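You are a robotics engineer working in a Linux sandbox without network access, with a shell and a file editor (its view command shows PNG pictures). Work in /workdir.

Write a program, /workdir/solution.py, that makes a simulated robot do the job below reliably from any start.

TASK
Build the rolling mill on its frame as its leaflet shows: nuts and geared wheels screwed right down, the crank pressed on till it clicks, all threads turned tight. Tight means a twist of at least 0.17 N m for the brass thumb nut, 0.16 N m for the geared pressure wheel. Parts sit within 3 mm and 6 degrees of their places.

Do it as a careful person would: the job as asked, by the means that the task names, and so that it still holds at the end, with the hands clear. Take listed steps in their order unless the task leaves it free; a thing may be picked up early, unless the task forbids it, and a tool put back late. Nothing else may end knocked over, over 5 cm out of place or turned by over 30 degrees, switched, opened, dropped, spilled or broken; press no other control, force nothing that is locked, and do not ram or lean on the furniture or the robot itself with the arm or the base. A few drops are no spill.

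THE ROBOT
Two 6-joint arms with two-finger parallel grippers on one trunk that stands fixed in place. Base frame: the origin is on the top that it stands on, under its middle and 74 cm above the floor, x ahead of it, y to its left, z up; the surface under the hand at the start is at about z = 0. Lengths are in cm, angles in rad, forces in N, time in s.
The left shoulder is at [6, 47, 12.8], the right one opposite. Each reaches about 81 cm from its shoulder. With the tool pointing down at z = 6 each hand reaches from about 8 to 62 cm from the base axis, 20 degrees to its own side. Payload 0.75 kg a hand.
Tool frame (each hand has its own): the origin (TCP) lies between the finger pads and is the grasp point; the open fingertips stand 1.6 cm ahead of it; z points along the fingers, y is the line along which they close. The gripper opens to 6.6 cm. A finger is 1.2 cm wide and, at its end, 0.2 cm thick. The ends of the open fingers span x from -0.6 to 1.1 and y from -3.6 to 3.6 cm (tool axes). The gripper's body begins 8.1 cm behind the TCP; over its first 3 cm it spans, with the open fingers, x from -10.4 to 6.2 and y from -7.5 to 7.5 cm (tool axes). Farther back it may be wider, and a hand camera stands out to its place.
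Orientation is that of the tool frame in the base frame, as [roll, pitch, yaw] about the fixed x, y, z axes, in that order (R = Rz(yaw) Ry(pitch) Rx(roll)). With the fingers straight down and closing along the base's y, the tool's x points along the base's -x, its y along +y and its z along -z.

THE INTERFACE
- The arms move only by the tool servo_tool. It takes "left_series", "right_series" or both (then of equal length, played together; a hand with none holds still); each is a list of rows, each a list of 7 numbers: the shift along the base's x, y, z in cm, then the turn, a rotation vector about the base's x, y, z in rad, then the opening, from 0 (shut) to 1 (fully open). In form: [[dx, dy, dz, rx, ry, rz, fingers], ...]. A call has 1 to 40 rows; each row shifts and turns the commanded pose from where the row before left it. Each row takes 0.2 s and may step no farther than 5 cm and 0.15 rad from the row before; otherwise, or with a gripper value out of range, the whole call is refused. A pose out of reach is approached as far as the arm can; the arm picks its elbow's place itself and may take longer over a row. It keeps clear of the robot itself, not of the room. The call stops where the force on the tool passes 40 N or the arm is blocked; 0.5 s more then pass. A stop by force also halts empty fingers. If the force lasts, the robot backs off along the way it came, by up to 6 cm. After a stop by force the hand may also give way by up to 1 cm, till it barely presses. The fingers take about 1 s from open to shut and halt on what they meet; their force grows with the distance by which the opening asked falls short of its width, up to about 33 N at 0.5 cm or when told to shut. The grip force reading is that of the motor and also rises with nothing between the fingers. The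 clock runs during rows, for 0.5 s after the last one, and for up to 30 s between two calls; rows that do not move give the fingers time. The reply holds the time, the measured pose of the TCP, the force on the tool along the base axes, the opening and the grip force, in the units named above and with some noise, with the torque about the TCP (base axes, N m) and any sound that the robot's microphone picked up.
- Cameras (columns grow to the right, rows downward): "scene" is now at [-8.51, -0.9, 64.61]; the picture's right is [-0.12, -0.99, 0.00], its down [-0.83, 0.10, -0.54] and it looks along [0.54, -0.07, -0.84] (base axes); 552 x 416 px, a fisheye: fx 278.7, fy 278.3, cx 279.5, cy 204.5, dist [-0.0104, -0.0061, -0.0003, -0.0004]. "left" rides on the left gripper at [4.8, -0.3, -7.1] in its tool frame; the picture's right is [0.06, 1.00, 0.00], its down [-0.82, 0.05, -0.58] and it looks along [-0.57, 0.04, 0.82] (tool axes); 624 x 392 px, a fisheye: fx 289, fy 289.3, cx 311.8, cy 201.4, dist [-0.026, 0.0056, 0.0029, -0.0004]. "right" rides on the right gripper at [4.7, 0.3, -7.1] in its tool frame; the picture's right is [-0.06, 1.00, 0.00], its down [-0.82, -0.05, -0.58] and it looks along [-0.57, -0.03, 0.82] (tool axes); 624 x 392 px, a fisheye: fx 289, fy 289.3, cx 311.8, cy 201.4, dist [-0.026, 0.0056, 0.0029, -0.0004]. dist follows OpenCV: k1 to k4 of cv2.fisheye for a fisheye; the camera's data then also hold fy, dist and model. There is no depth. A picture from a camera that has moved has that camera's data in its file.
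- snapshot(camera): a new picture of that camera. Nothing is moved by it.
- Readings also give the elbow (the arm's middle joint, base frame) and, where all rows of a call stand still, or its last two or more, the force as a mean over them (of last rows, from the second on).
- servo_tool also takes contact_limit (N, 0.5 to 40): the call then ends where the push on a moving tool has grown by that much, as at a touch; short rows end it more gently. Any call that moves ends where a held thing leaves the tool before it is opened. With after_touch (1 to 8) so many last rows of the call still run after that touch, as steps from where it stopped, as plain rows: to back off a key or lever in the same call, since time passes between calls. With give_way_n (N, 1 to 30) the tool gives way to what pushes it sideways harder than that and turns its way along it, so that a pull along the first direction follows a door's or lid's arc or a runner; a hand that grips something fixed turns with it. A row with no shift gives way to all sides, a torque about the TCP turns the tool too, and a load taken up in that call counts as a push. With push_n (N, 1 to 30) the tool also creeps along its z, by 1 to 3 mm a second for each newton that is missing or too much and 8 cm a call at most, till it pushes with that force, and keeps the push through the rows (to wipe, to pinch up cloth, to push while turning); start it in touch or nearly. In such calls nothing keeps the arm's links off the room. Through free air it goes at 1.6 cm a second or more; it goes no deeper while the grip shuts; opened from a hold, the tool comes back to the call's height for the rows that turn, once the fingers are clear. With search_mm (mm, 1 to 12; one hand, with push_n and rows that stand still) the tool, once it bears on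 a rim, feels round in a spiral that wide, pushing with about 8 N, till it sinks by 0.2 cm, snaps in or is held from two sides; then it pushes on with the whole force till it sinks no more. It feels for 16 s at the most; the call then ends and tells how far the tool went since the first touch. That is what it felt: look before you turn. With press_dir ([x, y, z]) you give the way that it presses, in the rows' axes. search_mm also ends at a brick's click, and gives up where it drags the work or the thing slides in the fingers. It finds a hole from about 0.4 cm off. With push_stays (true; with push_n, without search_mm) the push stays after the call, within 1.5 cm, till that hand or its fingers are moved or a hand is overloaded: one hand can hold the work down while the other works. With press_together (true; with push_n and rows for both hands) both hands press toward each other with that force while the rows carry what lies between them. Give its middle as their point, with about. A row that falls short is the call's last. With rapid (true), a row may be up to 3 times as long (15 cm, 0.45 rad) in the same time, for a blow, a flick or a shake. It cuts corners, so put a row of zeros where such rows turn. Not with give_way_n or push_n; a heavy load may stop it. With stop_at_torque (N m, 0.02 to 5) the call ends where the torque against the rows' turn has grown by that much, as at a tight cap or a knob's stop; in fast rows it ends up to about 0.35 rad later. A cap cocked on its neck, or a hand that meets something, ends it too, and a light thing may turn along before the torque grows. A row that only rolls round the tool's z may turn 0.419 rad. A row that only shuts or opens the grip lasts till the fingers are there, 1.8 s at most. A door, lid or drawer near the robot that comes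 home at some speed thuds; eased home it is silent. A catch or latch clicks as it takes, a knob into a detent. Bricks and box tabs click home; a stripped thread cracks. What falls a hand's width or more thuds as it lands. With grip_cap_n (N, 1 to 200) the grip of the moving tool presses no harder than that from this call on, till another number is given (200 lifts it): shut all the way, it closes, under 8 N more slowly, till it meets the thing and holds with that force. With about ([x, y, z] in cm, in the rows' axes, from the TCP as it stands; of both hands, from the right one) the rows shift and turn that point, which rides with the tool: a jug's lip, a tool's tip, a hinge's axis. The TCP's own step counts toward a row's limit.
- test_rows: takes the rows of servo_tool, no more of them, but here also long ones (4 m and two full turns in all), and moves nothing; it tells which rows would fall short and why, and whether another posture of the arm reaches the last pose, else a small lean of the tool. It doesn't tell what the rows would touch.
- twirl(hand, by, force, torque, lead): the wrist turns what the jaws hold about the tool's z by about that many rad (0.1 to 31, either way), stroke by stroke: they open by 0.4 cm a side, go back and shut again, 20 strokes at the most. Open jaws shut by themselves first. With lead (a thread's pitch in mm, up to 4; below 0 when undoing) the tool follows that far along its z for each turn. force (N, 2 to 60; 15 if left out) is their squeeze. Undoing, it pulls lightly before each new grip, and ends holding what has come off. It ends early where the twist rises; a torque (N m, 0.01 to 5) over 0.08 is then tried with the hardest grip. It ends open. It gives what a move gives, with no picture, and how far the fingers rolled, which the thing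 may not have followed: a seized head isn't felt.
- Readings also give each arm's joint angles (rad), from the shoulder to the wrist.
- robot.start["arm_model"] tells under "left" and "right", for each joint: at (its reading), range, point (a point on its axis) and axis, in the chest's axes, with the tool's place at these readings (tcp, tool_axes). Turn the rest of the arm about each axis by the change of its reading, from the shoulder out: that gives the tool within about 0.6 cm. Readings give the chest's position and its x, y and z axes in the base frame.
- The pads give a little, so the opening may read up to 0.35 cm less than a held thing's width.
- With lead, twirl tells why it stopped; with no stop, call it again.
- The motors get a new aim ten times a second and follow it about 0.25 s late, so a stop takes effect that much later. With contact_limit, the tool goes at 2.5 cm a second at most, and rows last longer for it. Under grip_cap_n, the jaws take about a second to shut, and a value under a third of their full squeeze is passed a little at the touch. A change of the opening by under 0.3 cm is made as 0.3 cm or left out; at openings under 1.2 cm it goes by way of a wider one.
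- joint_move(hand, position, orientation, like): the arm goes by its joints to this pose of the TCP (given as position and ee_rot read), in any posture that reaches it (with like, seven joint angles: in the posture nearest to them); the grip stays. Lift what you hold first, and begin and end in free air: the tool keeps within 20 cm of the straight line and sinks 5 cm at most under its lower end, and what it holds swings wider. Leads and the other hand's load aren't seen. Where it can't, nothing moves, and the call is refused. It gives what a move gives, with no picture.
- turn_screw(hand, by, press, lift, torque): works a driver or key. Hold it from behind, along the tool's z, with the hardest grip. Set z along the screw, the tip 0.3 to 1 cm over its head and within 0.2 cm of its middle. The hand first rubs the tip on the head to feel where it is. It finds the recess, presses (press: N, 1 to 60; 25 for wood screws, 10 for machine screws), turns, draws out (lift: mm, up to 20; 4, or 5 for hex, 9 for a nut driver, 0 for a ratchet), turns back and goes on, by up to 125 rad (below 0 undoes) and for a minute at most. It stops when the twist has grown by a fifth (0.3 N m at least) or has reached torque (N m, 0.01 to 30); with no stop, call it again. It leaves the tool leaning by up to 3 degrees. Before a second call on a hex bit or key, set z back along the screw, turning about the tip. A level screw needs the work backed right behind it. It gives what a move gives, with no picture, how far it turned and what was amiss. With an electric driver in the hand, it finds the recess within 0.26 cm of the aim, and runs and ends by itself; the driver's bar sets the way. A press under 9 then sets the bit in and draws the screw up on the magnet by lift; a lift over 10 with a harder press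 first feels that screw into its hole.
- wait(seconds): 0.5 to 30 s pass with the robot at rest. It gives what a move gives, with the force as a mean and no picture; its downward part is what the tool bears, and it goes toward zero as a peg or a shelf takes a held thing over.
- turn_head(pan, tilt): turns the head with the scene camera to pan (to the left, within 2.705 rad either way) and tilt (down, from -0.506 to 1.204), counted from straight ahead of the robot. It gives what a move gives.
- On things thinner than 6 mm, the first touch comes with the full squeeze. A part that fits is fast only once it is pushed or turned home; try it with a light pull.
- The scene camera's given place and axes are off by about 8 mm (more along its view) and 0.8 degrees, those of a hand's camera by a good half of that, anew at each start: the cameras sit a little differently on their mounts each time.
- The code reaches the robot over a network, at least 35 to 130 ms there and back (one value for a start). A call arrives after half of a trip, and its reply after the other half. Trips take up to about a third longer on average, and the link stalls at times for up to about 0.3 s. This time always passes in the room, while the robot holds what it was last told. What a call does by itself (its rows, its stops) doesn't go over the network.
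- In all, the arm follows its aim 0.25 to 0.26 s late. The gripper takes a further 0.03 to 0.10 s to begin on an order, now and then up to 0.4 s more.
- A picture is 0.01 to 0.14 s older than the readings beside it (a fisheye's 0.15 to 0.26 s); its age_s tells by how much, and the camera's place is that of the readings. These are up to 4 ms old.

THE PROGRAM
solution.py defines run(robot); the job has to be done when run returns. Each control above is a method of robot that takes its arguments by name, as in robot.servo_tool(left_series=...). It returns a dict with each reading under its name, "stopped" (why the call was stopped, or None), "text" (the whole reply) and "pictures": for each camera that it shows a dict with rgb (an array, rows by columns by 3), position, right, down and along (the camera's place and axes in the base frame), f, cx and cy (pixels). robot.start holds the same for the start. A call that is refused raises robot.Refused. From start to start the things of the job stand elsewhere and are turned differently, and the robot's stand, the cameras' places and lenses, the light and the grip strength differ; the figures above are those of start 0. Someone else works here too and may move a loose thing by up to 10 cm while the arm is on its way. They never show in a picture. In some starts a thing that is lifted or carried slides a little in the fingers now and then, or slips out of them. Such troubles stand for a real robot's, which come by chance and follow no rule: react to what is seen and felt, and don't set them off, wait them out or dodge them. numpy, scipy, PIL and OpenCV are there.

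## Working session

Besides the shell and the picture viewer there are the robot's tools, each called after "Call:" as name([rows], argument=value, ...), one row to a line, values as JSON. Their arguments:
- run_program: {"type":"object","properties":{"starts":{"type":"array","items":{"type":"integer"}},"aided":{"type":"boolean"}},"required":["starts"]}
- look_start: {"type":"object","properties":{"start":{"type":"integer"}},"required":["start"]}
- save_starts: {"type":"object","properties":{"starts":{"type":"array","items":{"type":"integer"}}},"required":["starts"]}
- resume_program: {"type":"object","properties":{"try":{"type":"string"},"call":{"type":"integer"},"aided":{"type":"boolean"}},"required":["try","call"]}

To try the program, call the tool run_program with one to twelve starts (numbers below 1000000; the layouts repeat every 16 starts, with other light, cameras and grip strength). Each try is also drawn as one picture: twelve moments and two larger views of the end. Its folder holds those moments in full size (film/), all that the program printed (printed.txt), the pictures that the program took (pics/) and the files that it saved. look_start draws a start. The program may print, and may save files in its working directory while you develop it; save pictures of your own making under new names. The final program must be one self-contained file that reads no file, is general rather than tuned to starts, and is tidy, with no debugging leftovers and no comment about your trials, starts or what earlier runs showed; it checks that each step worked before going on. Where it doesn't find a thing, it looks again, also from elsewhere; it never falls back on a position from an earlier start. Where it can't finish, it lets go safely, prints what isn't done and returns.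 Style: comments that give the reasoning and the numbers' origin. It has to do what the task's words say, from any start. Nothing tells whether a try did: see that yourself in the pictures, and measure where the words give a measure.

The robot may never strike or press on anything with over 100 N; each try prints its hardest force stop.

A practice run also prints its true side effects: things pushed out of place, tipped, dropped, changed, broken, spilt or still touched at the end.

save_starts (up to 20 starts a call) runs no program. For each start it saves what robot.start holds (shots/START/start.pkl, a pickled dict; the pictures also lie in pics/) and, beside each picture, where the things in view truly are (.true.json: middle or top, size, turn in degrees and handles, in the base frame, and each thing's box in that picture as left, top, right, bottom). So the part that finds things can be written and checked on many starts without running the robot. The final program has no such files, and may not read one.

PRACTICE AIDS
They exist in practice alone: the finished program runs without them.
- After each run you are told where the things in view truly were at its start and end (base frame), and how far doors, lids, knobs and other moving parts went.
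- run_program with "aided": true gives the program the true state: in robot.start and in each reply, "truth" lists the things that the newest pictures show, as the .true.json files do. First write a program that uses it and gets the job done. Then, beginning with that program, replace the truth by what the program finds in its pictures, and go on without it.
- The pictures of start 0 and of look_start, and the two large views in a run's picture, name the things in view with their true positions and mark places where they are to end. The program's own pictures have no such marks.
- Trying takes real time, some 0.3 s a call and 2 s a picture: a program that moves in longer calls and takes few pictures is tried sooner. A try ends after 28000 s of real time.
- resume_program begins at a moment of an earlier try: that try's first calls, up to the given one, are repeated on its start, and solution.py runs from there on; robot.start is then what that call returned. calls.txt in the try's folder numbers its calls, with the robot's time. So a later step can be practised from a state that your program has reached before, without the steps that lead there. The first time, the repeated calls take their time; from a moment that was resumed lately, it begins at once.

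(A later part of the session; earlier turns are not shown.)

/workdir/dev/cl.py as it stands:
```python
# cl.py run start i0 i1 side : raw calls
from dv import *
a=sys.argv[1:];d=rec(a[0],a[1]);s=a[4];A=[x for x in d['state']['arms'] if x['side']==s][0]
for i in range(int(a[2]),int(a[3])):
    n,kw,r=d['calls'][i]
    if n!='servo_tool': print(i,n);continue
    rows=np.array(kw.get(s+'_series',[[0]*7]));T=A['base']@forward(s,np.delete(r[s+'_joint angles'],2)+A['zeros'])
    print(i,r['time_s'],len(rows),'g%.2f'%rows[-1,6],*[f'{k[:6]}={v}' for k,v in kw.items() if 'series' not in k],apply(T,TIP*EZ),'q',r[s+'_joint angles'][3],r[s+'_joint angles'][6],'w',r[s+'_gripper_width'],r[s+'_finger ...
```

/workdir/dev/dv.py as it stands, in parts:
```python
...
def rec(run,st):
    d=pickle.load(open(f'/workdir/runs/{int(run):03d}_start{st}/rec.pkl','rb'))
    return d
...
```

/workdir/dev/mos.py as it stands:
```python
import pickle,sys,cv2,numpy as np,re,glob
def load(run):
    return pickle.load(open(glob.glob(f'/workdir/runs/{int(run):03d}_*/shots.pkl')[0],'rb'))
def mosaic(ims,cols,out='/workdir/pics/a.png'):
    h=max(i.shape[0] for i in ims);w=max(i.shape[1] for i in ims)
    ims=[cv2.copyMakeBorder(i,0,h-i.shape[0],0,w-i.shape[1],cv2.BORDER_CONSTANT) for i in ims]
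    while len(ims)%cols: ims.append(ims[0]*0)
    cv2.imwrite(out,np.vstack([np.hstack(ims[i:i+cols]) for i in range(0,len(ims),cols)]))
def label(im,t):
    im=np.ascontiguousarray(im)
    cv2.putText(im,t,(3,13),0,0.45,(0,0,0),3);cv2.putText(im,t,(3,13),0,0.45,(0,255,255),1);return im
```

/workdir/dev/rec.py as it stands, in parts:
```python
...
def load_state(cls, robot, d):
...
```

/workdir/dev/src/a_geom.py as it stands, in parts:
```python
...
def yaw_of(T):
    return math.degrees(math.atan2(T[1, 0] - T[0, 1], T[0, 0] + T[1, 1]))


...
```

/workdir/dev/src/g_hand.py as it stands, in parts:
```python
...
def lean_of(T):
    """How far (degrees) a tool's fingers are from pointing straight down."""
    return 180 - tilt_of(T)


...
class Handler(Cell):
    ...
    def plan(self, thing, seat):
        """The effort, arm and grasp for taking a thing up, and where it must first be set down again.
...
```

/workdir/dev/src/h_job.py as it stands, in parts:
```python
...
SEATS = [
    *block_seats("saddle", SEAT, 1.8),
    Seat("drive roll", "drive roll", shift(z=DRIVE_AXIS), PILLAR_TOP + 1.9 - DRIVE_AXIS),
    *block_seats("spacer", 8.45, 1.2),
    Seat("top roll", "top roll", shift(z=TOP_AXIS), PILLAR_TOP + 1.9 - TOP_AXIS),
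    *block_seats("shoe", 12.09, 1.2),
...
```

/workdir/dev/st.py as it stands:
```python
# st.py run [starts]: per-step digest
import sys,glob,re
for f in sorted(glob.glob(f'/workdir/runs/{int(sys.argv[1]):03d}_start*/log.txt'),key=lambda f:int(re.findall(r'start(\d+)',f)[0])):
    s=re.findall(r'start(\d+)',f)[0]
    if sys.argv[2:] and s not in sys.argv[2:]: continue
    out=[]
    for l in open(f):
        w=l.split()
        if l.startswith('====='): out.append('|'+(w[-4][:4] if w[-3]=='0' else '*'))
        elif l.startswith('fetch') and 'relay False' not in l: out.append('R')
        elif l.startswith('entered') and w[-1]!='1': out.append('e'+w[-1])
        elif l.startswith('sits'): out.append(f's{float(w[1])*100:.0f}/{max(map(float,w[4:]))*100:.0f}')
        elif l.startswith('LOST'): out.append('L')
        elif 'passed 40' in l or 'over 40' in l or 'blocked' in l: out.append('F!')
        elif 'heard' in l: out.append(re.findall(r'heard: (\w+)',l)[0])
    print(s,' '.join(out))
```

Call:
run_program(starts=[4,5,12,13,15,19,20,21], aided=true)

```text
start 4: the program ran to its end; ended at 1365 s after 841 calls; force stops 0; side effects: none; picture: runs/028_start4/film.png
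truly, at the start (base frame, cm): bronze bearing saddle middle [43.7, 10.8, 1.2], turned 76.0 degrees; bronze bearing saddle middle [46.9, 20.0, 1.2], turned 143.0 degrees; long drive roll middle [32.0, 36.8, 2.8], turned -17.0 degrees; white bearing spacer middle [44.0, 49.7, 1.8], turned 116.0 degrees; white bearing spacer middle [21.7, 36.6, 1.8], turned -27.0 degrees; short top roll middle [38.6, 35.7, 2.8], turned -17.0 degrees; black bearing shoe middle [19.3, 14.6, 1.2], turned -41.0 degrees; black bearing shoe middle [32.6, -0.8, 1.2], turned -122.0 degrees; mill bridge middle [24.6, -14.6, 2.4], turned 154.0 degrees; pinion tee handle middle [46.5, -7.5, 6.5], turned 90.0 degrees; gear guard middle [58.9, -20.3, 6.7], turned -12.0 degrees; feed guide middle [7.4, -15.0, 4.8], turned -176.0 degrees; brass thumb nut middle [17.7, 8.4, 0.7], turned 48.0 degrees; geared pressure wheel middle [44.9, 3.6, 3.0], turned 14.0 degrees; brass thumb nut middle [13.5, 3.5, 0.7], turned -41.0 degrees; geared pressure wheel middle [54.1, -11.2, 3.0], turned -93.0 degrees
truly, at the end (base frame, cm): long drive roll middle [32.0, 12.9, 8.5], turned 0.0 degrees; white bearing spacer middle [32.0, 17.2, 10.3], turned 90.0 degrees; white bearing spacer middle [32.0, 8.9, 10.3], turned 90.0 degrees; short top roll middle [32.0, 13.9, 12.1], turned 0.0 degrees; black bearing shoe middle [32.0, 17.1, 13.3], turned 91.0 degrees; black bearing shoe middle [32.0, 8.9, 13.3], turned -90.0 degrees; mill bridge middle [31.9, 13.1, 17.4], turned -90.0 degrees; pinion tee handle middle [31.9, 13.1, 19.9], turned 90.0 degrees; gear guard middle [32.0, 20.7, 7.9], turned -90.0 degrees; feed guide middle [27.4, 13.0, 6.0], turned -90.0 degrees; brass thumb nut middle [29.3, 17.1, 16.9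], turned -12.0 degrees; geared pressure wheel middle [31.9, 17.2, 17.5], turned 25.0 degrees; geared pressure wheel middle [31.9, 9.0, 17.5], turned -83.0 degrees; mill crank middle [32.0, 4.7, 5.7], turned 7.0 degrees; small acrylic sign middle [28.7, -33.5, 3.5], turned -90.0 degrees; stepped plywood cheek middle [39.0, -36.5, 10.9], turned -90.0 degrees
gear side nut: the nut has shifted too far in the fingers
The mill is built.
sim 1365.0 real 1805 cpu 87 calls 842 pics 151 at 15:36:04

start 5: the program ran to its end; ended at 1482 s after 885 calls; force stops 0; side effects: none; picture: runs/028_start5/film.png
truly, at the start (base frame, cm): bronze bearing saddle middle [15.4, 6.2, 1.2], turned 1.0 degrees; bronze bearing saddle middle [40.0, 28.3, 1.2], turned -150.0 degrees; long drive roll middle [22.5, 25.0, 2.8], turned 6.0 degrees; white bearing spacer middle [42.4, 38.4, 1.8], turned 19.0 degrees; white bearing spacer middle [52.9, 28.3, 1.8], turned -115.0 degrees; short top roll middle [29.0, 26.7, 2.8], turned 6.0 degrees; black bearing shoe middle [10.4, 9.2, 1.2], turned -36.0 degrees; black bearing shoe middle [35.1, 37.7, 1.2], turned -84.0 degrees; mill bridge middle [17.4, -3.5, 2.4], turned 170.0 degrees; pinion tee handle middle [46.5, -17.5, 6.5], turned 90.0 degrees; gear guard middle [45.9, 0.0, 6.7], turned 107.0 degrees; feed guide middle [31.1, -14.2, 4.8], turned -66.0 degrees; brass thumb nut middle [15.8, -15.1, 0.7], turned 41.0 degrees; geared pressure wheel middle [46.5, -10.5, 3.5], turned 90.0 degrees; brass thumb nut middle [26.8, -22.1, 0.7], turned 124.0 degrees; geared pressure wheel middle [45.9, -32.5, 3.0], turned 2.0 degrees
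truly, at the end (base frame, cm): long drive roll middle [32.0, 3.0, 8.5], turned 0.0 degrees; white bearing spacer middle [32.0, -1.2, 10.3], turned -90.0 degrees; short top roll middle [32.0, 3.8, 12.1], turned 180.0 degrees; black bearing shoe middle [32.0, 7.2, 13.3], turned 90.0 degrees; black bearing shoe middle [32.0, -1.1, 13.3], turned 90.0 degrees; mill bridge middle [32.0, 2.9, 17.4], turned 90.0 degrees; pinion tee handle middle [32.1, 2.9, 19.9], turned 89.0 degrees; gear guard middle [32.0, 10.8, 7.9], turned -90.0 degrees; feed guide middle [27.4, 3.0, 6.0], turned -90.0 degrees; brass thumb nut middle [34.7, -1.1, 16.9], turned 108.0 degrees; geared pressure wheel middle [32.0, 7.0, 17.5], turned 107.0 degrees; brass thumb nut middle [29.3, 7.1, 16.9], turned 169.0 degrees; geared pressure wheel middle [32.0, -1.2, 17.5], turned 13.0 degrees; mill crank middle [32.0, -5.3, 5.7], turned 1.0 degrees; small acrylic sign middle [28.7, -43.5, 3.5], turned -90.0 degrees; stepped plywood cheek middle [39.0, -40.5, 10.9], turned -90.0 degrees
gear side nut: the nut slipped out of the fingers
crank side nut: the nut slipped out of the fingers
The mill is built.
sim 1481.5 real 1900 cpu 111 calls 886 pics 162 at 15:38:02

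start 12: the program ran to its end; ended at 1538 s after 982 calls; force stops 0; side effects: none; picture: runs/028_start12/film.png
truly, at the start (base frame, cm): bronze bearing saddle middle [50.7, 27.3, 1.2], turned -174.0 degrees; bronze bearing saddle middle [34.9, 29.3, 1.2], turned -57.0 degrees; long drive roll middle [17.9, 17.5, 2.8], turned 1.0 degrees; white bearing spacer middle [18.7, -4.5, 1.8], turned -30.0 degrees; white bearing spacer middle [45.9, -1.0, 1.8], turned -146.0 degrees; short top roll middle [24.5, 18.5, 2.8], turned 1.0 degrees; black bearing shoe middle [20.9, -17.3, 1.2], turned -71.0 degrees; black bearing shoe middle [32.8, 22.5, 1.2], turned 134.0 degrees; mill bridge middle [7.4, -27.0, 2.4], turned -83.0 degrees; pinion tee handle middle [46.2, -21.9, 6.5], turned 82.0 degrees; gear guard middle [30.7, -23.7, 6.7], turned 128.0 degrees; feed guide middle [10.3, -10.6, 4.8], turned 56.0 degrees; brass thumb nut middle [20.7, -22.4, 0.7], turned -68.0 degrees; geared pressure wheel middle [45.3, -11.1, 3.0], turned -52.0 degrees; brass thumb nut middle [15.7, -27.4, 0.7], turned 60.0 degrees; geared pressure wheel middle [45.1, -33.8, 3.0], turned 66.0 degrees
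truly, at the end (base frame, cm): bronze bearing saddle middle [32.0, -11.2, 7.4], turned -90.0 degrees; bronze bearing saddle middle [32.0, -2.8, 7.4], turned 90.0 degrees; long drive roll middle [32.0, -7.1, 8.5], turned 0.0 degrees; white bearing spacer middle [32.0, -2.8, 10.3], turned -90.0 degrees; white bearing spacer middle [32.0, -11.2, 10.3], turned 90.0 degrees; short top roll middle [32.0, -6.1, 12.1], turned 180.0 degrees; black bearing shoe middle [32.0, -2.9, 13.3], turned 90.0 degrees; black bearing shoe middle [32.0, -11.1, 13.3], turned -90.0 degrees; mill bridge middle [32.0, -7.1, 17.4], turned -90.0 degrees; pinion tee handle middle [32.0, -7.0, 19.9], turned 90.0 degrees; gear guard middle [31.9, 0.7, 7.9], turned -90.0 degrees; feed guide middle [27.3, -6.9, 6.0], turned -90.0 degrees; brass thumb nut middle [29.3, -2.9, 16.9], turned -88.0 degrees; geared pressure wheel middle [32.0, -11.2, 17.5], turned -81.0 degrees; geared pressure wheel middle [32.0, -3.0, 17.5], turned 46.0 degrees; mill crank middle [32.0, -15.3, 5.7], turned 175.0 degrees
crank side shoe: the shoe does not go in
The mill is built.
sim 1538.0 real 2031 cpu 87 calls 983 pics 180 at 15:39:50

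start 13: the program ran to its end; ended at 1300 s after 753 calls; force stops 0; side effects: none; picture: runs/028_start13/film.png
truly, at the start (base frame, cm): bronze bearing saddle middle [5.5, 10.4, 1.2], turned 56.0 degrees; bronze bearing saddle middle [47.9, 2.7, 1.2], turned 90.0 degrees; long drive roll middle [27.4, 29.1, 2.8], turned 27.0 degrees; white bearing spacer middle [48.2, 25.6, 1.8], turned 178.0 degrees; white bearing spacer middle [12.2, 12.5, 1.8], turned 165.0 degrees; short top roll middle [32.8, 33.0, 2.8], turned 27.0 degrees; black bearing shoe middle [43.8, 16.2, 1.2], turned -93.0 degrees; black bearing shoe middle [20.1, 6.9, 1.2], turned 130.0 degrees; mill bridge middle [30.6, -18.4, 2.4], turned -88.0 degrees; pinion tee handle middle [47.3, -18.6, 6.5], turned 93.0 degrees; gear guard middle [8.3, -12.4, 6.7], turned 130.0 degrees; feed guide middle [17.9, -11.2, 4.8], turned 81.0 degrees; brass thumb nut middle [18.8, -2.0, 0.7], turned 145.0 degrees; geared pressure wheel middle [39.7, -11.4, 3.0], turned -20.0 degrees; brass thumb nut middle [19.3, -22.5, 0.7], turned 122.0 degrees; geared pressure wheel middle [51.4, -28.3, 3.0], turned -30.0 degrees
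truly, at the end (base frame, cm): long drive roll middle [32.0, 3.0, 8.5], turned 0.0 degrees; white bearing spacer middle [32.0, -1.1, 10.3], turned -90.0 degrees; short top roll middle [32.0, 3.9, 12.1], turned 0.0 degrees; black bearing shoe middle [32.0, -1.1, 13.3], turned -90.0 degrees; black bearing shoe middle [32.0, 7.2, 13.3], turned -90.0 degrees; mill bridge middle [32.0, 3.0, 17.4], turned -90.0 degrees; pinion tee handle middle [32.0, 2.9, 19.9], turned 89.0 degrees; gear guard middle [31.9, 10.8, 7.9], turned -90.0 degrees; feed guide middle [27.4, 3.1, 6.0], turned -90.0 degrees; brass thumb nut middle [29.3, 7.1, 16.9], turned -179.0 degrees; geared pressure wheel middle [32.0, 7.1, 17.5], turned 28.0 degrees; brass thumb nut middle [34.7, -1.1, 16.9], turned 103.0 degrees; geared pressure wheel middle [32.0, -1.1, 17.5], turned 66.0 degrees; mill crank middle [32.0, -5.3, 5.7], turned 179.0 degrees; small acrylic sign middle [28.7, -43.5, 3.5], turned -90.0 degrees; stepped plywood cheek middle [39.0, -40.5, 10.9], turned -90.0 degrees
The mill is built.
sim 1300.2 real 1639 cpu 96 calls 754 pics 128 at 15:33:41

start 15: the program ran to its end; ended at 1560 s after 947 calls; force stops 0; side effects: none; picture: runs/028_start15/film.png
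truly, at the start (base frame, cm): bronze bearing saddle middle [17.6, 28.7, 1.2], turned 115.0 degrees; bronze bearing saddle middle [45.1, 25.5, 1.2], turned -7.0 degrees; long drive roll middle [25.1, 24.2, 2.8], turned -11.0 degrees; white bearing spacer middle [45.5, 31.4, 1.8], turned 74.0 degrees; white bearing spacer middle [46.1, 8.2, 1.8], turned -96.0 degrees; short top roll middle [31.8, 23.9, 2.8], turned -11.0 degrees; black bearing shoe middle [40.6, 17.6, 1.2], turned 169.0 degrees; black bearing shoe middle [44.3, 3.2, 1.2], turned -100.0 degrees; mill bridge middle [33.5, -15.5, 2.4], turned -102.0 degrees; pinion tee handle middle [44.4, -22.1, 6.5], turned 99.0 degrees; gear guard middle [17.3, -20.7, 6.7], turned 76.0 degrees; feed guide middle [13.9, 11.1, 4.8], turned 75.0 degrees; brass thumb nut middle [15.1, 3.9, 0.7], turned -40.0 degrees; geared pressure wheel middle [38.8, -4.9, 3.0], turned -177.0 degrees; brass thumb nut middle [13.2, -10.4, 0.7], turned -156.0 degrees; geared pressure wheel middle [49.9, -27.8, 3.0], turned 128.0 degrees
truly, at the end (base frame, cm): long drive roll middle [32.0, 2.9, 8.5], turned 0.0 degrees; white bearing spacer middle [32.0, -1.1, 10.3], turned -89.0 degrees; short top roll middle [32.0, 3.9, 12.1], turned 0.0 degrees; black bearing shoe middle [32.0, 7.2, 13.3], turned 90.0 degrees; black bearing shoe middle [32.0, -1.1, 13.3], turned -90.0 degrees; mill bridge middle [32.0, 3.1, 17.4], turned -90.0 degrees; pinion tee handle middle [32.0, 3.1, 19.9], turned 90.0 degrees; gear guard middle [32.1, 10.8, 7.9], turned -90.0 degrees; feed guide middle [27.4, 3.0, 6.0], turned -90.0 degrees; brass thumb nut middle [29.3, 7.1, 16.9], turned -33.0 degrees; geared pressure wheel middle [32.0, -1.0, 17.5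], turned -35.0 degrees; brass thumb nut middle [34.7, -1.1, 16.9], turned 16.0 degrees; geared pressure wheel middle [32.0, 7.2, 17.5], turned -84.0 degrees; mill crank middle [32.0, -5.3, 5.7], turned 0.0 degrees; small acrylic sign middle [28.7, -43.5, 3.5], turned -90.0 degrees; stepped plywood cheek middle [39.0, -40.5, 10.9], turned -90.0 degrees
gear side shoe: the gear side shoe is not seen in its place
bridge: the bridge slipped out of the fingers
bridge: the bridge slipped out of the fingers
bridge: the bridge slipped out of the fingers
crank side nut: the nut is not where it was
The mill is built.
sim 1559.7 real 2029 cpu 115 calls 948 pics 180 at 15:40:08

start 19: the program ran to its end; ended at 1291 s after 775 calls; force stops 0; side effects: none; picture: runs/028_start19/film.png
truly, at the start (base frame, cm): bronze bearing saddle middle [43.2, 2.0, 1.2], turned -74.0 degrees; bronze bearing saddle middle [26.3, 13.8, 1.2], turned -95.0 degrees; long drive roll middle [10.8, 7.1, 2.8], turned 27.0 degrees; white bearing spacer middle [26.9, 23.7, 1.8], turned -7.0 degrees; white bearing spacer middle [40.1, -4.2, 1.8], turned -155.0 degrees; short top roll middle [16.2, 10.9, 2.8], turned 27.0 degrees; black bearing shoe middle [9.2, 22.7, 1.2], turned -120.0 degrees; black bearing shoe middle [36.4, 14.9, 1.2], turned 117.0 degrees; mill bridge middle [29.6, -24.9, 2.4], turned -87.0 degrees; pinion tee handle middle [45.5, -27.7, 6.5], turned 95.0 degrees; gear guard middle [10.5, -7.9, 6.7], turned 173.0 degrees; feed guide middle [11.2, -29.5, 4.8], turned 140.0 degrees; brass thumb nut middle [19.2, -15.3, 0.7], turned 116.0 degrees; geared pressure wheel middle [44.3, -12.4, 3.0], turned 118.0 degrees; brass thumb nut middle [23.2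, -33.3, 0.7], turned 76.0 degrees; geared pressure wheel middle [46.1, -34.7, 3.5], turned 95.0 degrees
truly, at the end (base frame, cm): long drive roll middle [32.0, -7.1, 8.5], turned 0.0 degrees; white bearing spacer middle [32.0, -11.1, 10.3], turned -90.0 degrees; short top roll middle [32.0, -6.1, 12.1], turned 0.0 degrees; black bearing shoe middle [32.0, -2.8, 13.3], turned 90.0 degrees; black bearing shoe middle [32.0, -11.2, 13.3], turned 90.0 degrees; mill bridge middle [32.0, -6.9, 17.4], turned -90.0 degrees; pinion tee handle middle [32.1, -7.0, 19.9], turned 90.0 degrees; gear guard middle [32.0, 0.7, 7.9], turned -90.0 degrees; feed guide middle [27.3, -7.0, 6.0], turned -90.0 degrees; brass thumb nut middle [29.3, -2.9, 16.9], turned 86.0 degrees; geared pressure wheel middle [32.1, -2.8, 17.5], turned 139.0 degrees; geared pressure wheel middle [32.0, -11.0, 17.5], turned 77.0 degrees; mill crank middle [32.0, -15.3, 5.7], turned 0.0 degrees; white painted spool middle [20.0, -43.5, 2.2], turned 90.0 degrees; brass finial middle [29.0, -43.5, 1.1], turned 90.0 degrees; stepped plywood cheek middle [39.0, -50.5, 10.9], turned -90.0 degrees
The mill is built.
sim 1290.6 real 1654 cpu 83 calls 776 pics 134 at 15:33:56

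start 20: the program ran to its end; ended at 1395 s after 825 calls; force stops 0; side effects: none; picture: runs/028_start20/film.png
truly, at the start (base frame, cm): bronze bearing saddle middle [43.7, 10.8, 1.2], turned 76.0 degrees; bronze bearing saddle middle [46.9, 20.0, 1.2], turned 143.0 degrees; long drive roll middle [32.0, 36.8, 2.8], turned -17.0 degrees; white bearing spacer middle [44.0, 49.7, 1.8], turned 116.0 degrees; white bearing spacer middle [21.7, 36.6, 1.8], turned -27.0 degrees; short top roll middle [38.6, 35.7, 2.8], turned -17.0 degrees; black bearing shoe middle [19.3, 14.6, 1.2], turned -41.0 degrees; black bearing shoe middle [32.6, -0.8, 1.2], turned -122.0 degrees; mill bridge middle [24.6, -14.6, 2.4], turned 154.0 degrees; pinion tee handle middle [46.5, -7.5, 6.5], turned 90.0 degrees; gear guard middle [58.9, -20.3, 6.7], turned -12.0 degrees; feed guide middle [7.4, -15.0, 4.8], turned -176.0 degrees; brass thumb nut middle [17.7, 8.4, 0.7], turned 48.0 degrees; geared pressure wheel middle [44.9, 3.6, 3.0], turned 14.0 degrees; brass thumb nut middle [13.5, 3.5, 0.7], turned -41.0 degrees; geared pressure wheel middle [54.1, -11.2, 3.0], turned -93.0 degrees
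truly, at the end (base frame, cm): long drive roll middle [32.0, 12.9, 8.5], turned 0.0 degrees; short top roll middle [32.0, 13.8, 12.1], turned 0.0 degrees; black bearing shoe middle [32.0, 17.2, 13.3], turned 90.0 degrees; black bearing shoe middle [32.0, 8.9, 13.3], turned -89.0 degrees; mill bridge middle [31.9, 13.1, 17.4], turned -90.0 degrees; pinion tee handle middle [32.0, 13.1, 19.9], turned 89.0 degrees; gear guard middle [32.1, 20.7, 7.9], turned -90.0 degrees; feed guide middle [27.4, 13.0, 6.0], turned -91.0 degrees; geared pressure wheel middle [32.0, 17.2, 17.5], turned 27.0 degrees; brass thumb nut middle [29.3, 17.1, 16.9], turned -18.0 degrees; geared pressure wheel middle [31.9, 9.0, 17.5], turned -86.0 degrees; mill crank middle [32.1, 4.7, 5.7], turned 1.0 degrees; small acrylic sign middle [28.7, -33.5, 3.5], turned -90.0 degrees; stepped plywood cheek middle [39.0, -36.5, 10.9], turned -90.0 degrees; stepped plywood cheek middle [39.0, -30.5, 10.9], turned -90.0 degrees; black painted spool middle [20.0, -40.9, 2.2], turned 90.0 degrees
top roll: the top roll is not seen in its place
The mill is built.
sim 1395.1 real 1817 cpu 93 calls 826 pics 154 at 15:36:14

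start 21: the program ran to its end; ended at 1349 s after 776 calls; force stops 0; side effects: none; picture: runs/028_start21/film.png
truly, at the start (base frame, cm): bronze bearing saddle middle [15.4, 6.2, 1.2], turned 1.0 degrees; bronze bearing saddle middle [40.0, 28.3, 1.2], turned -150.0 degrees; long drive roll middle [22.6, 25.0, 2.8], turned 6.0 degrees; white bearing spacer middle [42.4, 38.4, 1.8], turned 19.0 degrees; white bearing spacer middle [52.9, 28.3, 1.8], turned -115.0 degrees; short top roll middle [29.0, 26.6, 2.8], turned 6.0 degrees; black bearing shoe middle [10.4, 9.2, 1.2], turned -36.0 degrees; black bearing shoe middle [35.1, 37.7, 1.2], turned -84.0 degrees; mill bridge middle [17.4, -3.5, 2.4], turned 170.0 degrees; pinion tee handle middle [46.5, -17.5, 6.5], turned 90.0 degrees; gear guard middle [45.9, -0.1, 6.7], turned 107.0 degrees; feed guide middle [31.1, -14.2, 4.8], turned -66.0 degrees; brass thumb nut middle [15.8, -15.1, 0.7], turned 41.0 degrees; geared pressure wheel middle [46.5, -10.5, 3.5], turned 90.0 degrees; brass thumb nut middle [26.8, -22.1, 0.7], turned 124.0 degrees; geared pressure wheel middle [45.9, -32.5, 3.0], turned 2.0 degrees
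truly, at the end (base frame, cm): long drive roll middle [32.0, 2.9, 8.5], turned 0.0 degrees; white bearing spacer middle [32.0, -1.1, 10.3], turned 90.0 degrees; short top roll middle [32.0, 3.9, 12.1], turned 0.0 degrees; black bearing shoe middle [32.0, -1.1, 13.3], turned -89.0 degrees; black bearing shoe middle [32.0, 7.2, 13.3], turned -90.0 degrees; mill bridge middle [32.0, 3.0, 17.4], turned 89.0 degrees; pinion tee handle middle [32.1, 3.0, 19.9], turned 90.0 degrees; gear guard middle [31.9, 10.8, 7.9], turned -90.0 degrees; feed guide middle [27.4, 3.1, 6.0], turned -90.0 degrees; brass thumb nut middle [29.3, 7.1, 16.9], turned 30.0 degrees; geared pressure wheel middle [32.1, 7.1, 17.5], turned 77.0 degrees; brass thumb nut middle [34.7, -1.1, 16.9], turned 101.0 degrees; geared pressure wheel middle [32.0, -1.1, 17.5], turned -5.0 degrees; mill crank middle [32.1, -5.3, 5.7], turned 1.0 degrees; small acrylic sign middle [28.7, -43.5, 3.5], turned -90.0 degrees; stepped plywood cheek middle [39.0, -40.5, 10.9], turned -90.0 degrees
crank side spacer: the spacer is not where it was
gear side nut: the nut has shifted too far in the fingers
The mill is built.
sim 1349.2 real 1764 cpu 102 calls 777 pics 142 at 15:35:22
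```

```bash
cd /workdir/dev; python st.py 28 | cut -c1-420; ./lg 28 15 "= bridge 0" "^  " 48 | cut -c1-170
```

```text
4 |surv |sadd s3/56 |sadd s6/44 |roll s17/30 |spac s16/57 |spac s13/63 |roll e2 s12/35 |shoe e2 s14/35 |shoe s8/48 |guar R s12/69 |guid s10/62 |brid R s10/50 |nut |* s2/54 |nut e2 s2/41 |whee s6/47 |whee R e3 s8/47 |hand s7/41 |cran e2 s23/28 snap
5 |surv |sadd s2/43 |sadd s6/36 |roll s28/28 |spac s13/54 |spac s13/54 |roll s10/30 |shoe e2 s7/39 |shoe e2 s9/54 |guar s7/47 |guid e2 s13/58 |brid s11/45 |nut R |* L R s2/53 |nut R R R |* L s1/52 |whee R s7/44 |whee e2 s5/49 |hand e3 s6/48 |cran s26/30 snap
12 |surv |sadd s11/42 |sadd e13 s608/4 s6/34 |roll R e2 e3 s25/28 |spac s6/52 |spac e2 s11/53 |roll R s12/32 |shoe s4/34 |shoe |* e2 s5/58 |guar s11/64 |guid s8/57 |brid s8/41 |nut s5/41 |nut s4/52 |whee e3 s3/52 |whee s3/49 |hand e2 s5/44 |cran s42/32 snap
13 |surv |sadd s7/43 |sadd e2 s4/37 |roll e2 s10/30 |spac s21/52 |spac s9/53 |roll s10/31 |shoe s6/36 |shoe s2/48 |guar s8/51 |guid s10/60 |brid s9/45 |nut s4/50 |nut s5/61 |whee R s8/50 |whee s4/52 |hand s5/44 |cran e3 s49/37 snap
15 |surv |sadd s4/41 |sadd e3 s3/44 |roll s10/30 |spac s12/56 |spac e2 s9/52 |roll e2 s21/32 |shoe s130/35 s143/31 s134/33 |* s6/30 |shoe s4/50 |guar s10/55 |guid s10/66 |brid |* L |* L |* L s13/48 |nut s2/54 |nut |* L R s2/56 |whee R s3/44 |whee e3 s8/49 |hand e3 s13/44 |cran R e7 s11/34 snap
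19 |surv |sadd s5/25 |sadd R s4/26 |roll s28/28 |spac e2 s4/50 |spac R s12/56 |roll s4/32 |shoe s22/37 |shoe s34/36 s7/44 |guar e3 s7/67 |guid s7/67 |brid s10/48 |nut e2 s4/51 |nut s4/52 |whee s7/49 |whee s8/50 |hand s3/45 |cran e2 s25/42 snap
20 |surv |sadd s4/38 |sadd s11/45 |roll s4/27 |spac e2 s7/55 |spac s14/61 |roll s100/25 s125/19 s76/17 |* e2 s3/31 |shoe s5/39 |shoe s3/45 |guar R e6 s18/64 |guid s11/61 |brid R s10/43 |nut s1/51 |nut e2 s3/51 |whee s5/51 |whee R s8/50 |hand e3 s2/46 |cran s40/31 snap
21 |surv |sadd s6/50 |sadd s7/51 |roll e2 s12/26 |spac s25/47 |spac |* L s9/53 |roll s17/24 |shoe s2/37 |shoe s7/39 |guar e2 s10/43 |guid s18/58 |brid s8/49 |nut R |* s2/51 |nut s3/55 |whee R s5/47 |whee s9/49 |hand s12/35 |cran s26/29 snap
===== bridge 0 565.30 361
fetch bridge right lean 11.23 [. . .75] [ 1.51 -18.53 -.02] tilt .02 relay False
locate bridge .60 .86 531.00 [-.01 -.03 -.02] .37
locate bridge .60 .85 509.00 [-.04 -.12 .05] .39
pick error [ .19 -.06 .05]
grip 3.58 3.60 29.80
lifted 3 [-.2 -.29 2.44] [.8, -1.4, -7.7]
held bridge .51 .88 440.00 [ .01 -. -.02 -.47 -.17 -.05]
#372 servo_tool t=585.2 stopped in row 5 (right hand): the held thing left the tool
TROUBLE the bridge slipped out of the fingers
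===== bridge 1 585.20 372
LOST bridge 379 16
fetch bridge right lean 11.38 [. . .75] [ 1.98 -17.92 .06] tilt .16 relay False
locate bridge .62 .87 536.00 [-.04 -.08 -.05] .46
locate bridge .62 .85 535.00 [-.02 -.06 .01] .35
pick error [-.04 .01 -.03]
grip 3.58 3.60 30.00
lifted 3 [-.26 -.17 2.37] [-.4, .6, -8.4]
held bridge .49 .88 413.00 [ .03 .01 -.01 -.77 -.12 .27]
#388 servo_tool t=615.2 stopped in row 6 (right hand): the held thing left the tool
TROUBLE the bridge slipped out of the fingers
===== bridge 2 615.20 388
LOST bridge 395 16
fetch bridge right lean 11.39 [. . .75] [ 1.3 -17.2 .05] tilt .17 relay False
locate bridge .60 .86 537.00 [-.04 -.1 -.01] .45
locate bridge .60 .86 519.50 [-.03 -.07 -. ] .30
pick error [ .16 -.02 -.09]
grip 3.58 3.60 30.30
lifted 3 [-.03 -.22 2.28] [1.4, -.7, -7.3]
held bridge .52 .87 449.00 [ .01 . -.02 -.47 -.3 -.18]
#404 servo_tool t=644.7 stopped in row 6 (right hand): the held thing left the tool
TROUBLE the bridge slipped out of the fingers
===== bridge 3 644.70 404
LOST bridge 411 16
fetch bridge right lean 11.42 [. . .75] [ 1.11 -17.37 .03] tilt .18 relay False
locate bridge .60 .86 537.50 [-.05 -.12 .02] .46
locate bridge .60 .85 527.00 [-.03 -.06 -.01] .33
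pick error [ .02 -.03 -.08]
grip 3.58 3.60 29.80
lifted 3 [-.12 -.2 2.49] [.0, -.6, -8.3]
held bridge .53 .87 441.00 [ . .01 -.01 .06 -.12 .03]
held bridge .50 .84 436.50 [ . -. .01 -.05 .06 .01]
steer [ .03 .09 -.44 .5 -.28 .1 ] [6.7, 11.2, -1.3] 3.58
held bridge .47 .85 438.50 [ . -. . -.01 -.04 -.04]
offer [ .03 .1 -.44 .47 -.29 .14]
steer [-.02 -.03 .43 -.26 .14 .18] [.4, -1.6, -5.3] 3.58
steer [ .01 .02 -.42 .68 -.4 .06] [3.7, 5.8, -3.9] 3.58
steer [-. -.01 -. .12 -.07 .14] [5.8, 10.7, -2.6] 3.58
```

```bash
cd /workdir/dev; python cl.py 28 15 369 374 right | cut -c1-200; python cl.py 28 15 388 389 right | cut -c1-200; python cl.py 28 15 404 405 right | cut -c1-200; grep "^go\|^=====" /workdir/runs/028_start15/log.txt | sed -n '/bridge 0/,/nut 0/p' | sed -E 's/ +/ /g' | grep -v "left" | head -40; python - <<'E'
import sys;sys.path.insert(0,'/workdir/dev')
from dv import *
d=rec(28,15)
for i in (372,420):
    n,kw,r=d['calls'][i];print(np.array(kw['right_series'])[:8].round(2))
print(d['calls'][372][2]['text'][:300])
j=load_state(Job,None,d['marks']['bridge'][1])
for t in j.things:
    if not t.fitted: print(t.kind,t.X[:3,3].round(1),round(yaw_of(t.X)),end='; ')
E
```

```text
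369 581.3 1 g0.00 grip_c=200 [  1.68 -18.19   0.41] q 1.934 -0.735 w 3.58 29.8 [2.1, 2.1, -0.1]  
370 583.1 6 g0.00 [  1.42 -18.42   2.86] q 1.913 -0.714 w 3.58 30.3 [0.8, -1.4, -7.7]  
371 snapshot
372 585.2 17 g0.00 [  2.32 -17.71  15.01] q 1.656 -0.642 w 0.0 22.2 [0.1, -0.4, -2.3] stopped in row 5 (right hand): the held thing left the tool; the comma 
373 587.4 8 g1.00 [  2.75 -21.44  23.43] q 1.251 -0.963 w 6.61 0.0 [-3.9, -3.5, -3.1]  
388 615.2 17 g0.00 [  2.52 -17.04  16.45] q 1.599 -0.571 w 0.0 23.5 [-0.1, -1.2, -3.0] stopped in row 6 (right hand): the held thing left the tool; the comma 
404 644.7 18 g0.00 [  1.83 -16.29   8.68] q 1.756 -0.579 w 0.0 22.1 [-1.6, -3.0, -1.7] stopped in row 6 (right hand): the held thing left the tool; the comma 
===== bridge 0 565.30 361
go right 0.25 2 1 [ 1.54 -20.3 9.19]
go right 0.25 3 44 [-0.01 0.01 20.57]
===== bridge 1 585.20 372
go right 0.25 2 1 [ 2.75 -21.42 25.26]
go right 0.25 2 1 [ 5.49 -18.72 25.26]
go right 0.25 2 1 [ -0.73 -19.79 25.26]
go right 0.25 2 1 [ 1.91 -19.67 9.27]
go right 0.25 3 39 [-0.01 0.3 20.71]
===== bridge 2 615.20 388
go right 0.25 2 1 [ 2.93 -21.04 25.65]
go right 0.25 2 1 [ 5.65 -18.28 25.65]
go right 0.25 2 1 [ -0.6 -19.43 25.65]
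go right 0.25 2 1 [ 1.24 -18.95 9.26]
go right 0.25 4 44 [-0. -0.08 20.69]
===== bridge 3 644.70 404
go right 0.25 2 1 [ 2.27 -19.98 23.32]
go right 0.25 2 1 [ 5.07 -17.29 23.32]
go right 0.25 2 1 [ -1.22 -18.28 23.31]
go right 0.25 2 1 [ 1.08 -19.12 9.24]
go right 0.25 3 38 [ 0.01 -0.05 20.69]
===== gear side nut 0 690.10 433
[[ 0.23  0.09  1.3   0.   -0.   -0.    0.  ]
 [ 0.16  0.26  2.99  0.    0.    0.    0.  ]
 [ 0.    0.04  2.99  0.    0.    0.    0.  ]
 [-0.15 -0.18  2.98 -0.   -0.   -0.    0.  ]
 [-0.3  -0.38  2.94 -0.   -0.   -0.    0.  ]
 [-0.2  -0.26  1.45 -0.   -0.   -0.    0.  ]
 [-0.09 -0.12  0.58 -0.   -0.   -0.    0.  ]
 [ 0.22  1.58 -0.69 -0.01  0.02  0.02  0.  ]]
[[ 0.29  0.04  1.29  0.   -0.   -0.    0.  ]
 [ 0.15  0.26  2.98  0.    0.    0.    0.  ]
 [-0.    0.03  2.99  0.    0.    0.    0.  ]
 [-0.15 -0.18  2.97 -0.   -0.   -0.    0.  ]
 [-0.29 -0.39  2.94 -0.   -0.   -0.    0.  ]
 [-0.2  -0.27  1.45 -0.   -0.   -0.    0.  ]
 [-0.09 -0.12  0.58 -0.   -0.   -0.    0.  ]
 [ 0.19  1.54 -0.72 -0.02  0.02  0.03  0.  ]]
time_s: 585.2
left_position: [25.93, 37.98, 32.84]
left_ee_rot: [-3.141, 0.136, 2.266]
left_force: [1.2, -0.8, 0.8]
left_wrist_torque: [0.03, 0.0, -0.03]
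left_gripper_width: 6.55
left_finger_force: 0.0
left_joint angles: [0.365, -0.482, 0.0, 1.695, 0.068, 1.81, -0.492]
left_elbow: [-2.1, 50.1, 42.09
frame [0. 0. 0.] 0; cradle [-3.6 20.8 -0.1] -12; tee [ 12.4 -25.1   2.8] 9; bridge [  1.5 -18.5  -0. ] 168; crank [ -4.3 -31.9  -0. ] 17; holder [ 12.4 -25.1  -0. ] 9; nut [-18.8 -13.4   0. ] 0; nut [-16.9   0.9  -0. ] 0; wheel [ 6.8 -7.9  0. ] 8; wheel [ 17.9 -30.8  -0. ] 2; 
```

```bash
cd /workdir/dev; ./lg 28 4 "gear side nut 0" "^locate\|^pick e\|^lifted" 9 | cut -c1-150; ./lg 28 21 "gear side nut 0" "^locate\|^pick e\|^lifted" 18 | cut -c1-150;  ./lg 28 12 "crank side shoe 0" "^locate\|^pick e\|^lifted" 42 | cut -c1-130
```

```text
===== gear side nut 0 607.30 384
fetch gear side nut left lean .00 [. . .9] [-18.47 -9.5 -.02] tilt .00 relay False
 anew 4.28 4.28
grip 2.05 2.27 33.20
 held alternatives .09 .55 .53 .54 .52
held nut .53 .67 78.50 [-.4 -.06 -.12 -.31 -.3 -.42]
held nut .49 .83 74.50 [ .01 . -.03 .32 .53 -.04]
TROUBLE the nut has shifted too far in the fingers
===== gear side nut 1 628.40 396
===== gear side nut 0 558.40 331
fetch gear side nut right lean .01 [. . .9] [-16.15 -18.16 -.04] tilt .01 relay (array([-15.48, -2.34, . ]), .0)
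 anew 4.90 4.88
grip 2.02 2.27 33.20
held nut .60 .76 66.00 [-.05 .01 .02 -.36 -.4 -. ]
held nut .59 .77 67.00 [ . . -. -.18 .07 .05]
steer [-.04 .02 -.01 .2 -.06 .1 ] [.4, .3, 1.9] 2.02
steer [ . .08 .21 .74 -.16 -.12] [.8, 4.9, 3.9] 2.02
fetch gear side nut left lean .00 [. . .9] [-15.48 -2.34 . ] tilt .00 relay False
 anew 4.29 4.31
grip 2.03 2.27 33.10
held nut .52 .62 69.00 [-.21 .01 .05 -.57 -.13 -.1 ]
held nut .48 .85 70.00 [ .01 . -.03 .17 .69 -.06]
TROUBLE the nut has shifted too far in the fingers
===== gear side nut 1 615.10 360
held nut .54 .58 69.00 [-.01 -. .04 -.27 -.78 -.06]
steer [ .07 .24 -.33 .36 .14 -.1 ] [.0, .1, 1.5] 2.03
steer [ .07 .12 .16 -.21 .05 -.33] [.8, -3.5, 3.5] 2.03
===== crank side shoe 0 574.90 364
fetch crank side shoe left lean 56.25 [. . 1.65] [ .85 29.54 -.03] tilt .02 relay False
 anew 5.59 5.56
grip 2.30 2.31 33.30
held shoe .48 .96 152.00 [-.01 . -.04 .23 -.47 -.02]
held shoe .48 .97 154.00 [ .03 .01 .01 -.18 .37 -.1 ]
steer [-.02 .25 .31 2.82 1.34 -2.76] [-.9, 11.1, -3.5] 2.30
held shoe .41 .97 122.00 [ .07 -. .08 .3 2.93 -.19]
offer [ .04 .26 .22 3.07 -1.59 -2.97]
steer [ .06 .11 .96 2.54 .73 -2.46] [-.9, -.2, -.6] 2.30
held shoe .48 .97 153.50 [-.07 -. -.08 -.27 -3.01 .23]
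offer [ . .11 1.05 2.27 3.74 -2.31]
steer [-. .03 -.39 2.04 1.82 -2.7 ] [-.1, -12.2, 3.5] 2.30
steer [-. .03 .28 2.03 1.57 -2.47] [-1.5, 8.9, 2.1] 2.30
steer [ .01 .02 -.51 1.68 1.13 -2.81] [-.4, 1.9, -1.5] 2.30
held shoe .48 .94 145.00 [ .01 . -.01 -.15 .03 -.12]
steer [ .01 . .26 2.27 1.41 -2.34] [.8, -11.3, 3.9] 2.30
steer [ .02 .01 .55 2.04 1.1 -1.91] [-3.1, 10.4, 1.4] 2.30
steer [-.06 -.03 -.41 1.54 .94 -2.31] [2.1, -9.7, -.6] 2.30
held shoe .48 .95 144.50 [-. -. .01 .04 .02 -.02]
steer [ .05 .02 .25 2.12 .87 -2.04] [.9, -10.0, 3.8] 2.30
steer [ .05 .02 .54 2.68 1.46 -2.08] [.4, -10.0, 2.2] 2.30
steer [ .04 -. -.39 2.34 1.55 -2.54] [1.9, -12.8, -1.1] 2.30
held shoe .47 .94 145.00 [ . .01 -. -.3 -.02 -.14]
steer [ .01 -.16 .81 2.01 1.26 -2.21] [-1.7, 11.8, -2.5] 2.30
steer [ .01 -.04 .12 1.77 1.12 -2.93] [1.8, -11.8, -.8] 2.30
held shoe .45 .95 148.50 [-.01 -. .01 .09 -.01 .01]
steer [-.06 -.05 .93 3.03 .67 -1.81] [-1.8, 11.7, -2.5] 2.30
steer [-.05 -.03 .18 2.23 .39 -2.85] [1.6, -12.3, -1.1] 2.30
held shoe .46 .96 147.50 [ .01 . -.01 -.01 .05 -.04]
steer [-.16 -.18 .45 1.9 .56 -2.38] [-1.5, 2.6, -1.3] 2.30
steer [-.12 -.06 .22 2.4 -.34 -2.82] [.7, -7.9, -2.2] 2.30
held shoe .51 .97 147.50 [-. -. .01 .06 .05 .02]
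steer [-.4 -.16 .12 2.55 1.64 -2.24] [2.3, -12.0, .0] 2.30
steer [ .11 .08 .37 2.73 -.34 -3.05] [-.9, .4, -3.1] 2.30
steer [-.04 -.03 1.25 3.42 .21 -2.3 ] [-.4, -3.4, .2] 2.30
steer [-.01 .22 .74 3.46 .24 -3.22] [1.0, -10.3, -.9] 2.30
held shoe .46 .97 150.00 [-. -.01 -.01 .17 -.17 .02]
steer [-.04 -.17 .62 2.59 1.33 -2.62] [1.0, -1.6, .1] 2.30
steer [-.01 -.01 -.17 1.99 .98 -2.68] [-.9, -1.0, 1.3] 2.30
steer [-.06 -.05 .28 2.28 1.44 -2.45] [1.3, -9.2, 3.7] 2.30
steer [-.06 -.04 .58 2.28 1.34 -2.38] [-1.7, 9.7, .8] 2.30
```

```bash
cd /workdir/dev; cat > t59.py <<'E'
from dv import *
import io,contextlib
for a in sys.argv[1:]:
    run,st=a.split('_');d=rec(run,st);o=[]
    for seat in SEATS:
        j=load_state(Job,None,d['marks'][seat.name][1]);j.relays=lambda *a:iter(())
        with contextlib.redirect_stdout(io.StringIO()):
            ps=[(p[0],lean_of(t.X@p[2].T)) for t in j.things if t.kind==seat.kind and not t.fitted and t.X is not None and (p:=j.plan(t,seat))]
        o.append(seat.kind[:3]+('%.0f/%.0f'%min(ps) if ps else 'R'))
    print(a,*o,flush=True)
E
(timeout 560 python t59.py 28_12 28_4 28_5 28_13 27_7 27_8 > /tmp/o1 2>&1 &) ; timeout 560 python t59.py 28_15 28_19 28_20 27_14 27_6 27_9 > /tmp/o2 2>&1; sleep 5; cat /tmp/o1 /tmp/o2 | cut -c1-220; ./lg 28 20 "= top roll 0" "^locate\|^pick e\|^lifted" 30 | cut -c1-130
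```

```text
28_12 sad3/11 sad17/56 driR spa1/0 spa5/22 topR sho2/0 sho17/56 gua2/0 gui1/11 bri1/0 nut1/0 nut1/0 whe2/0 whe1/0 tee3/23 cra9/45
28_4 sad1/0 sad2/11 dri1/0 spa1/0 spa1/0 top1/0 sho1/0 sho1/0 guaR gui3/22 briR nut1/0 nut1/0 whe2/0 wheR tee13/56 cra10/34
28_5 sad1/0 sad2/11 dri1/0 spa1/0 spa2/11 top1/0 sho2/0 sho2/11 gua9/23 gui2/11 bri1/0 nutR nutR wheR whe6/0 tee8/45 cra12/23
28_13 sad1/0 sad2/11 dri1/0 spa1/0 spa2/11 top1/0 sho2/0 sho2/11 gua7/11 gui1/11 bri2/11 nut1/0 nut5/0 wheR whe5/0 tee8/45 cra8/45
27_7 sad3/11 sad3/22 driR spa1/0 spaR top8/11 sho4/11 sho17/56 gua2/0 gui1/11 bri1/0 nut1/0 nut1/0 whe1/0 whe1/0 tee3/23 cra12/23
27_8 sad2/11 sadR driR spa2/11 spaR top3/11 sho3/11 shoR gua2/0 guiR bri1/0 nut1/0 nut1/0 whe2/0 whe1/0 tee3/23 cra9/45
28_15 sad1/0 sad2/11 dri1/0 spa1/0 spa2/11 top1/0 sho2/0 sho2/11 gua10/22 gui1/11 bri2/11 nut1/0 nut4/0 wheR whe5/0 tee7/34 craR
28_19 sad2/11 sadR dri1/0 spa3/22 spaR top2/0 sho4/23 sho7/34 gua2/0 gui1/11 bri1/0 nut1/0 nut1/0 whe1/0 whe1/0 tee3/23 cra8/56
28_20 sad1/0 sad2/11 dri1/0 spa1/0 spa1/0 top1/0 sho1/0 sho1/0 guaR gui3/22 briR nut1/0 nut1/0 whe2/0 wheR tee13/56 cra10/34
27_14 sad1/0 sad1/0 dri1/0 spa1/0 spa1/0 top1/0 sho1/0 sho13/56 gua1/0 gui1/11 bri1/0 nut1/0 nut1/0 whe1/0 wheR tee5/34 cra13/22
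27_6 sad1/0 sad2/11 dri1/0 spa1/0 spa2/11 top1/0 sho2/0 sho6/22 gua10/22 gui1/11 bri2/11 nut1/0 nut5/0 wheR wheR tee8/34 cra10/34
27_9 sad1/0 sad2/11 dri1/0 spa1/0 spa3/11 top1/0 sho2/0 sho2/11 gua1/0 gui1/11 bri2/11 nut1/0 nut5/0 wheR whe5/0 tee8/34 craR
===== top roll 0 294.30 165
fetch top roll left lean .11 [. . .] [ 6.35 22.06 2.65] tilt .11 relay False
 anew 5.47 5.48
grip 3.44 3.48 32.70
held top roll .38 .63 470.50 [-.01 -.01 . -.26 .09 -.05]
held top roll .37 .63 470.00 [ . -. . -.1 .27 -.25]
steer [.08 .09 .09 .12 . .1 ] [-.7, -.9, -3.9] 3.44
held top roll .36 .62 466.50 [-. -. . .28 -.01 -.02]
offer [.07 .1 .11 .09 .32 .08]
steer [-.03 -.09 .07 -.51 .64 -.01] [1.4, -3.4, -3.6] 3.44
steer [ .05 -.02 .19 -.32 .39 -.08] [1.8, -2.1, -4.4] 3.44
steer [-. -.02 -.11 -.51 .41 -.02] [.8, -1.4, -3.1] 3.44
steer [ .03 -.01 -.08 -.56 .36 -. ] [1.0, -2.5, -3.5] 3.44
entered after 1
steer [ .1 -.01 .04 -.76 -.65 -.01] [1.1, -1.7, -3.7] 3.44
held top roll .39 .58 465.50 [ .01 .01 -.01 .1 -.03 .18]
steer [ .07 .02 -.08 -.9 -.51 -.07] [1.1, -1.6, -2.7] 3.44
steer [-.13 .01 .05 -.92 .06 .03] [-.8, .1, -4.7] 3.44
steer [ .03 .03 -.08 -.29 .29 -.03] [-3.1, 4.1, -3.0] 3.42
steer [ .06 .05 .06 -.49 .29 .09] [2.4, -3.5, 1.9] 3.42
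entered after 1
steer [ .03 .04 .49 -.6 -.3 .08] [.9, -3.2, 6.8] 3.42
steer [ .05 .02 1.01 -.93 -.59 .07] [-2.7, 5.3, 16.6] 3.42
sits 1.00 2.02 430.50 .18 .25 .22 .20 .18 .12 .07 .05 .07 .06
sits 1.25 1.35 829.50 .14 .19 .19 .16 .16 .08 .05 .05 .07 .05
sits .76 3.11 1174.50 .13 .17 .15 .14 .12 .09 .06 .05 .06 .05
TROUBLE the top roll is not seen in its place
===== top roll 1 346.60 200
fetch top roll left lean 2.99 [. . .] [ .09 -.01 12.89] tilt 2.99 relay False
 anew 5.10 5.05
```

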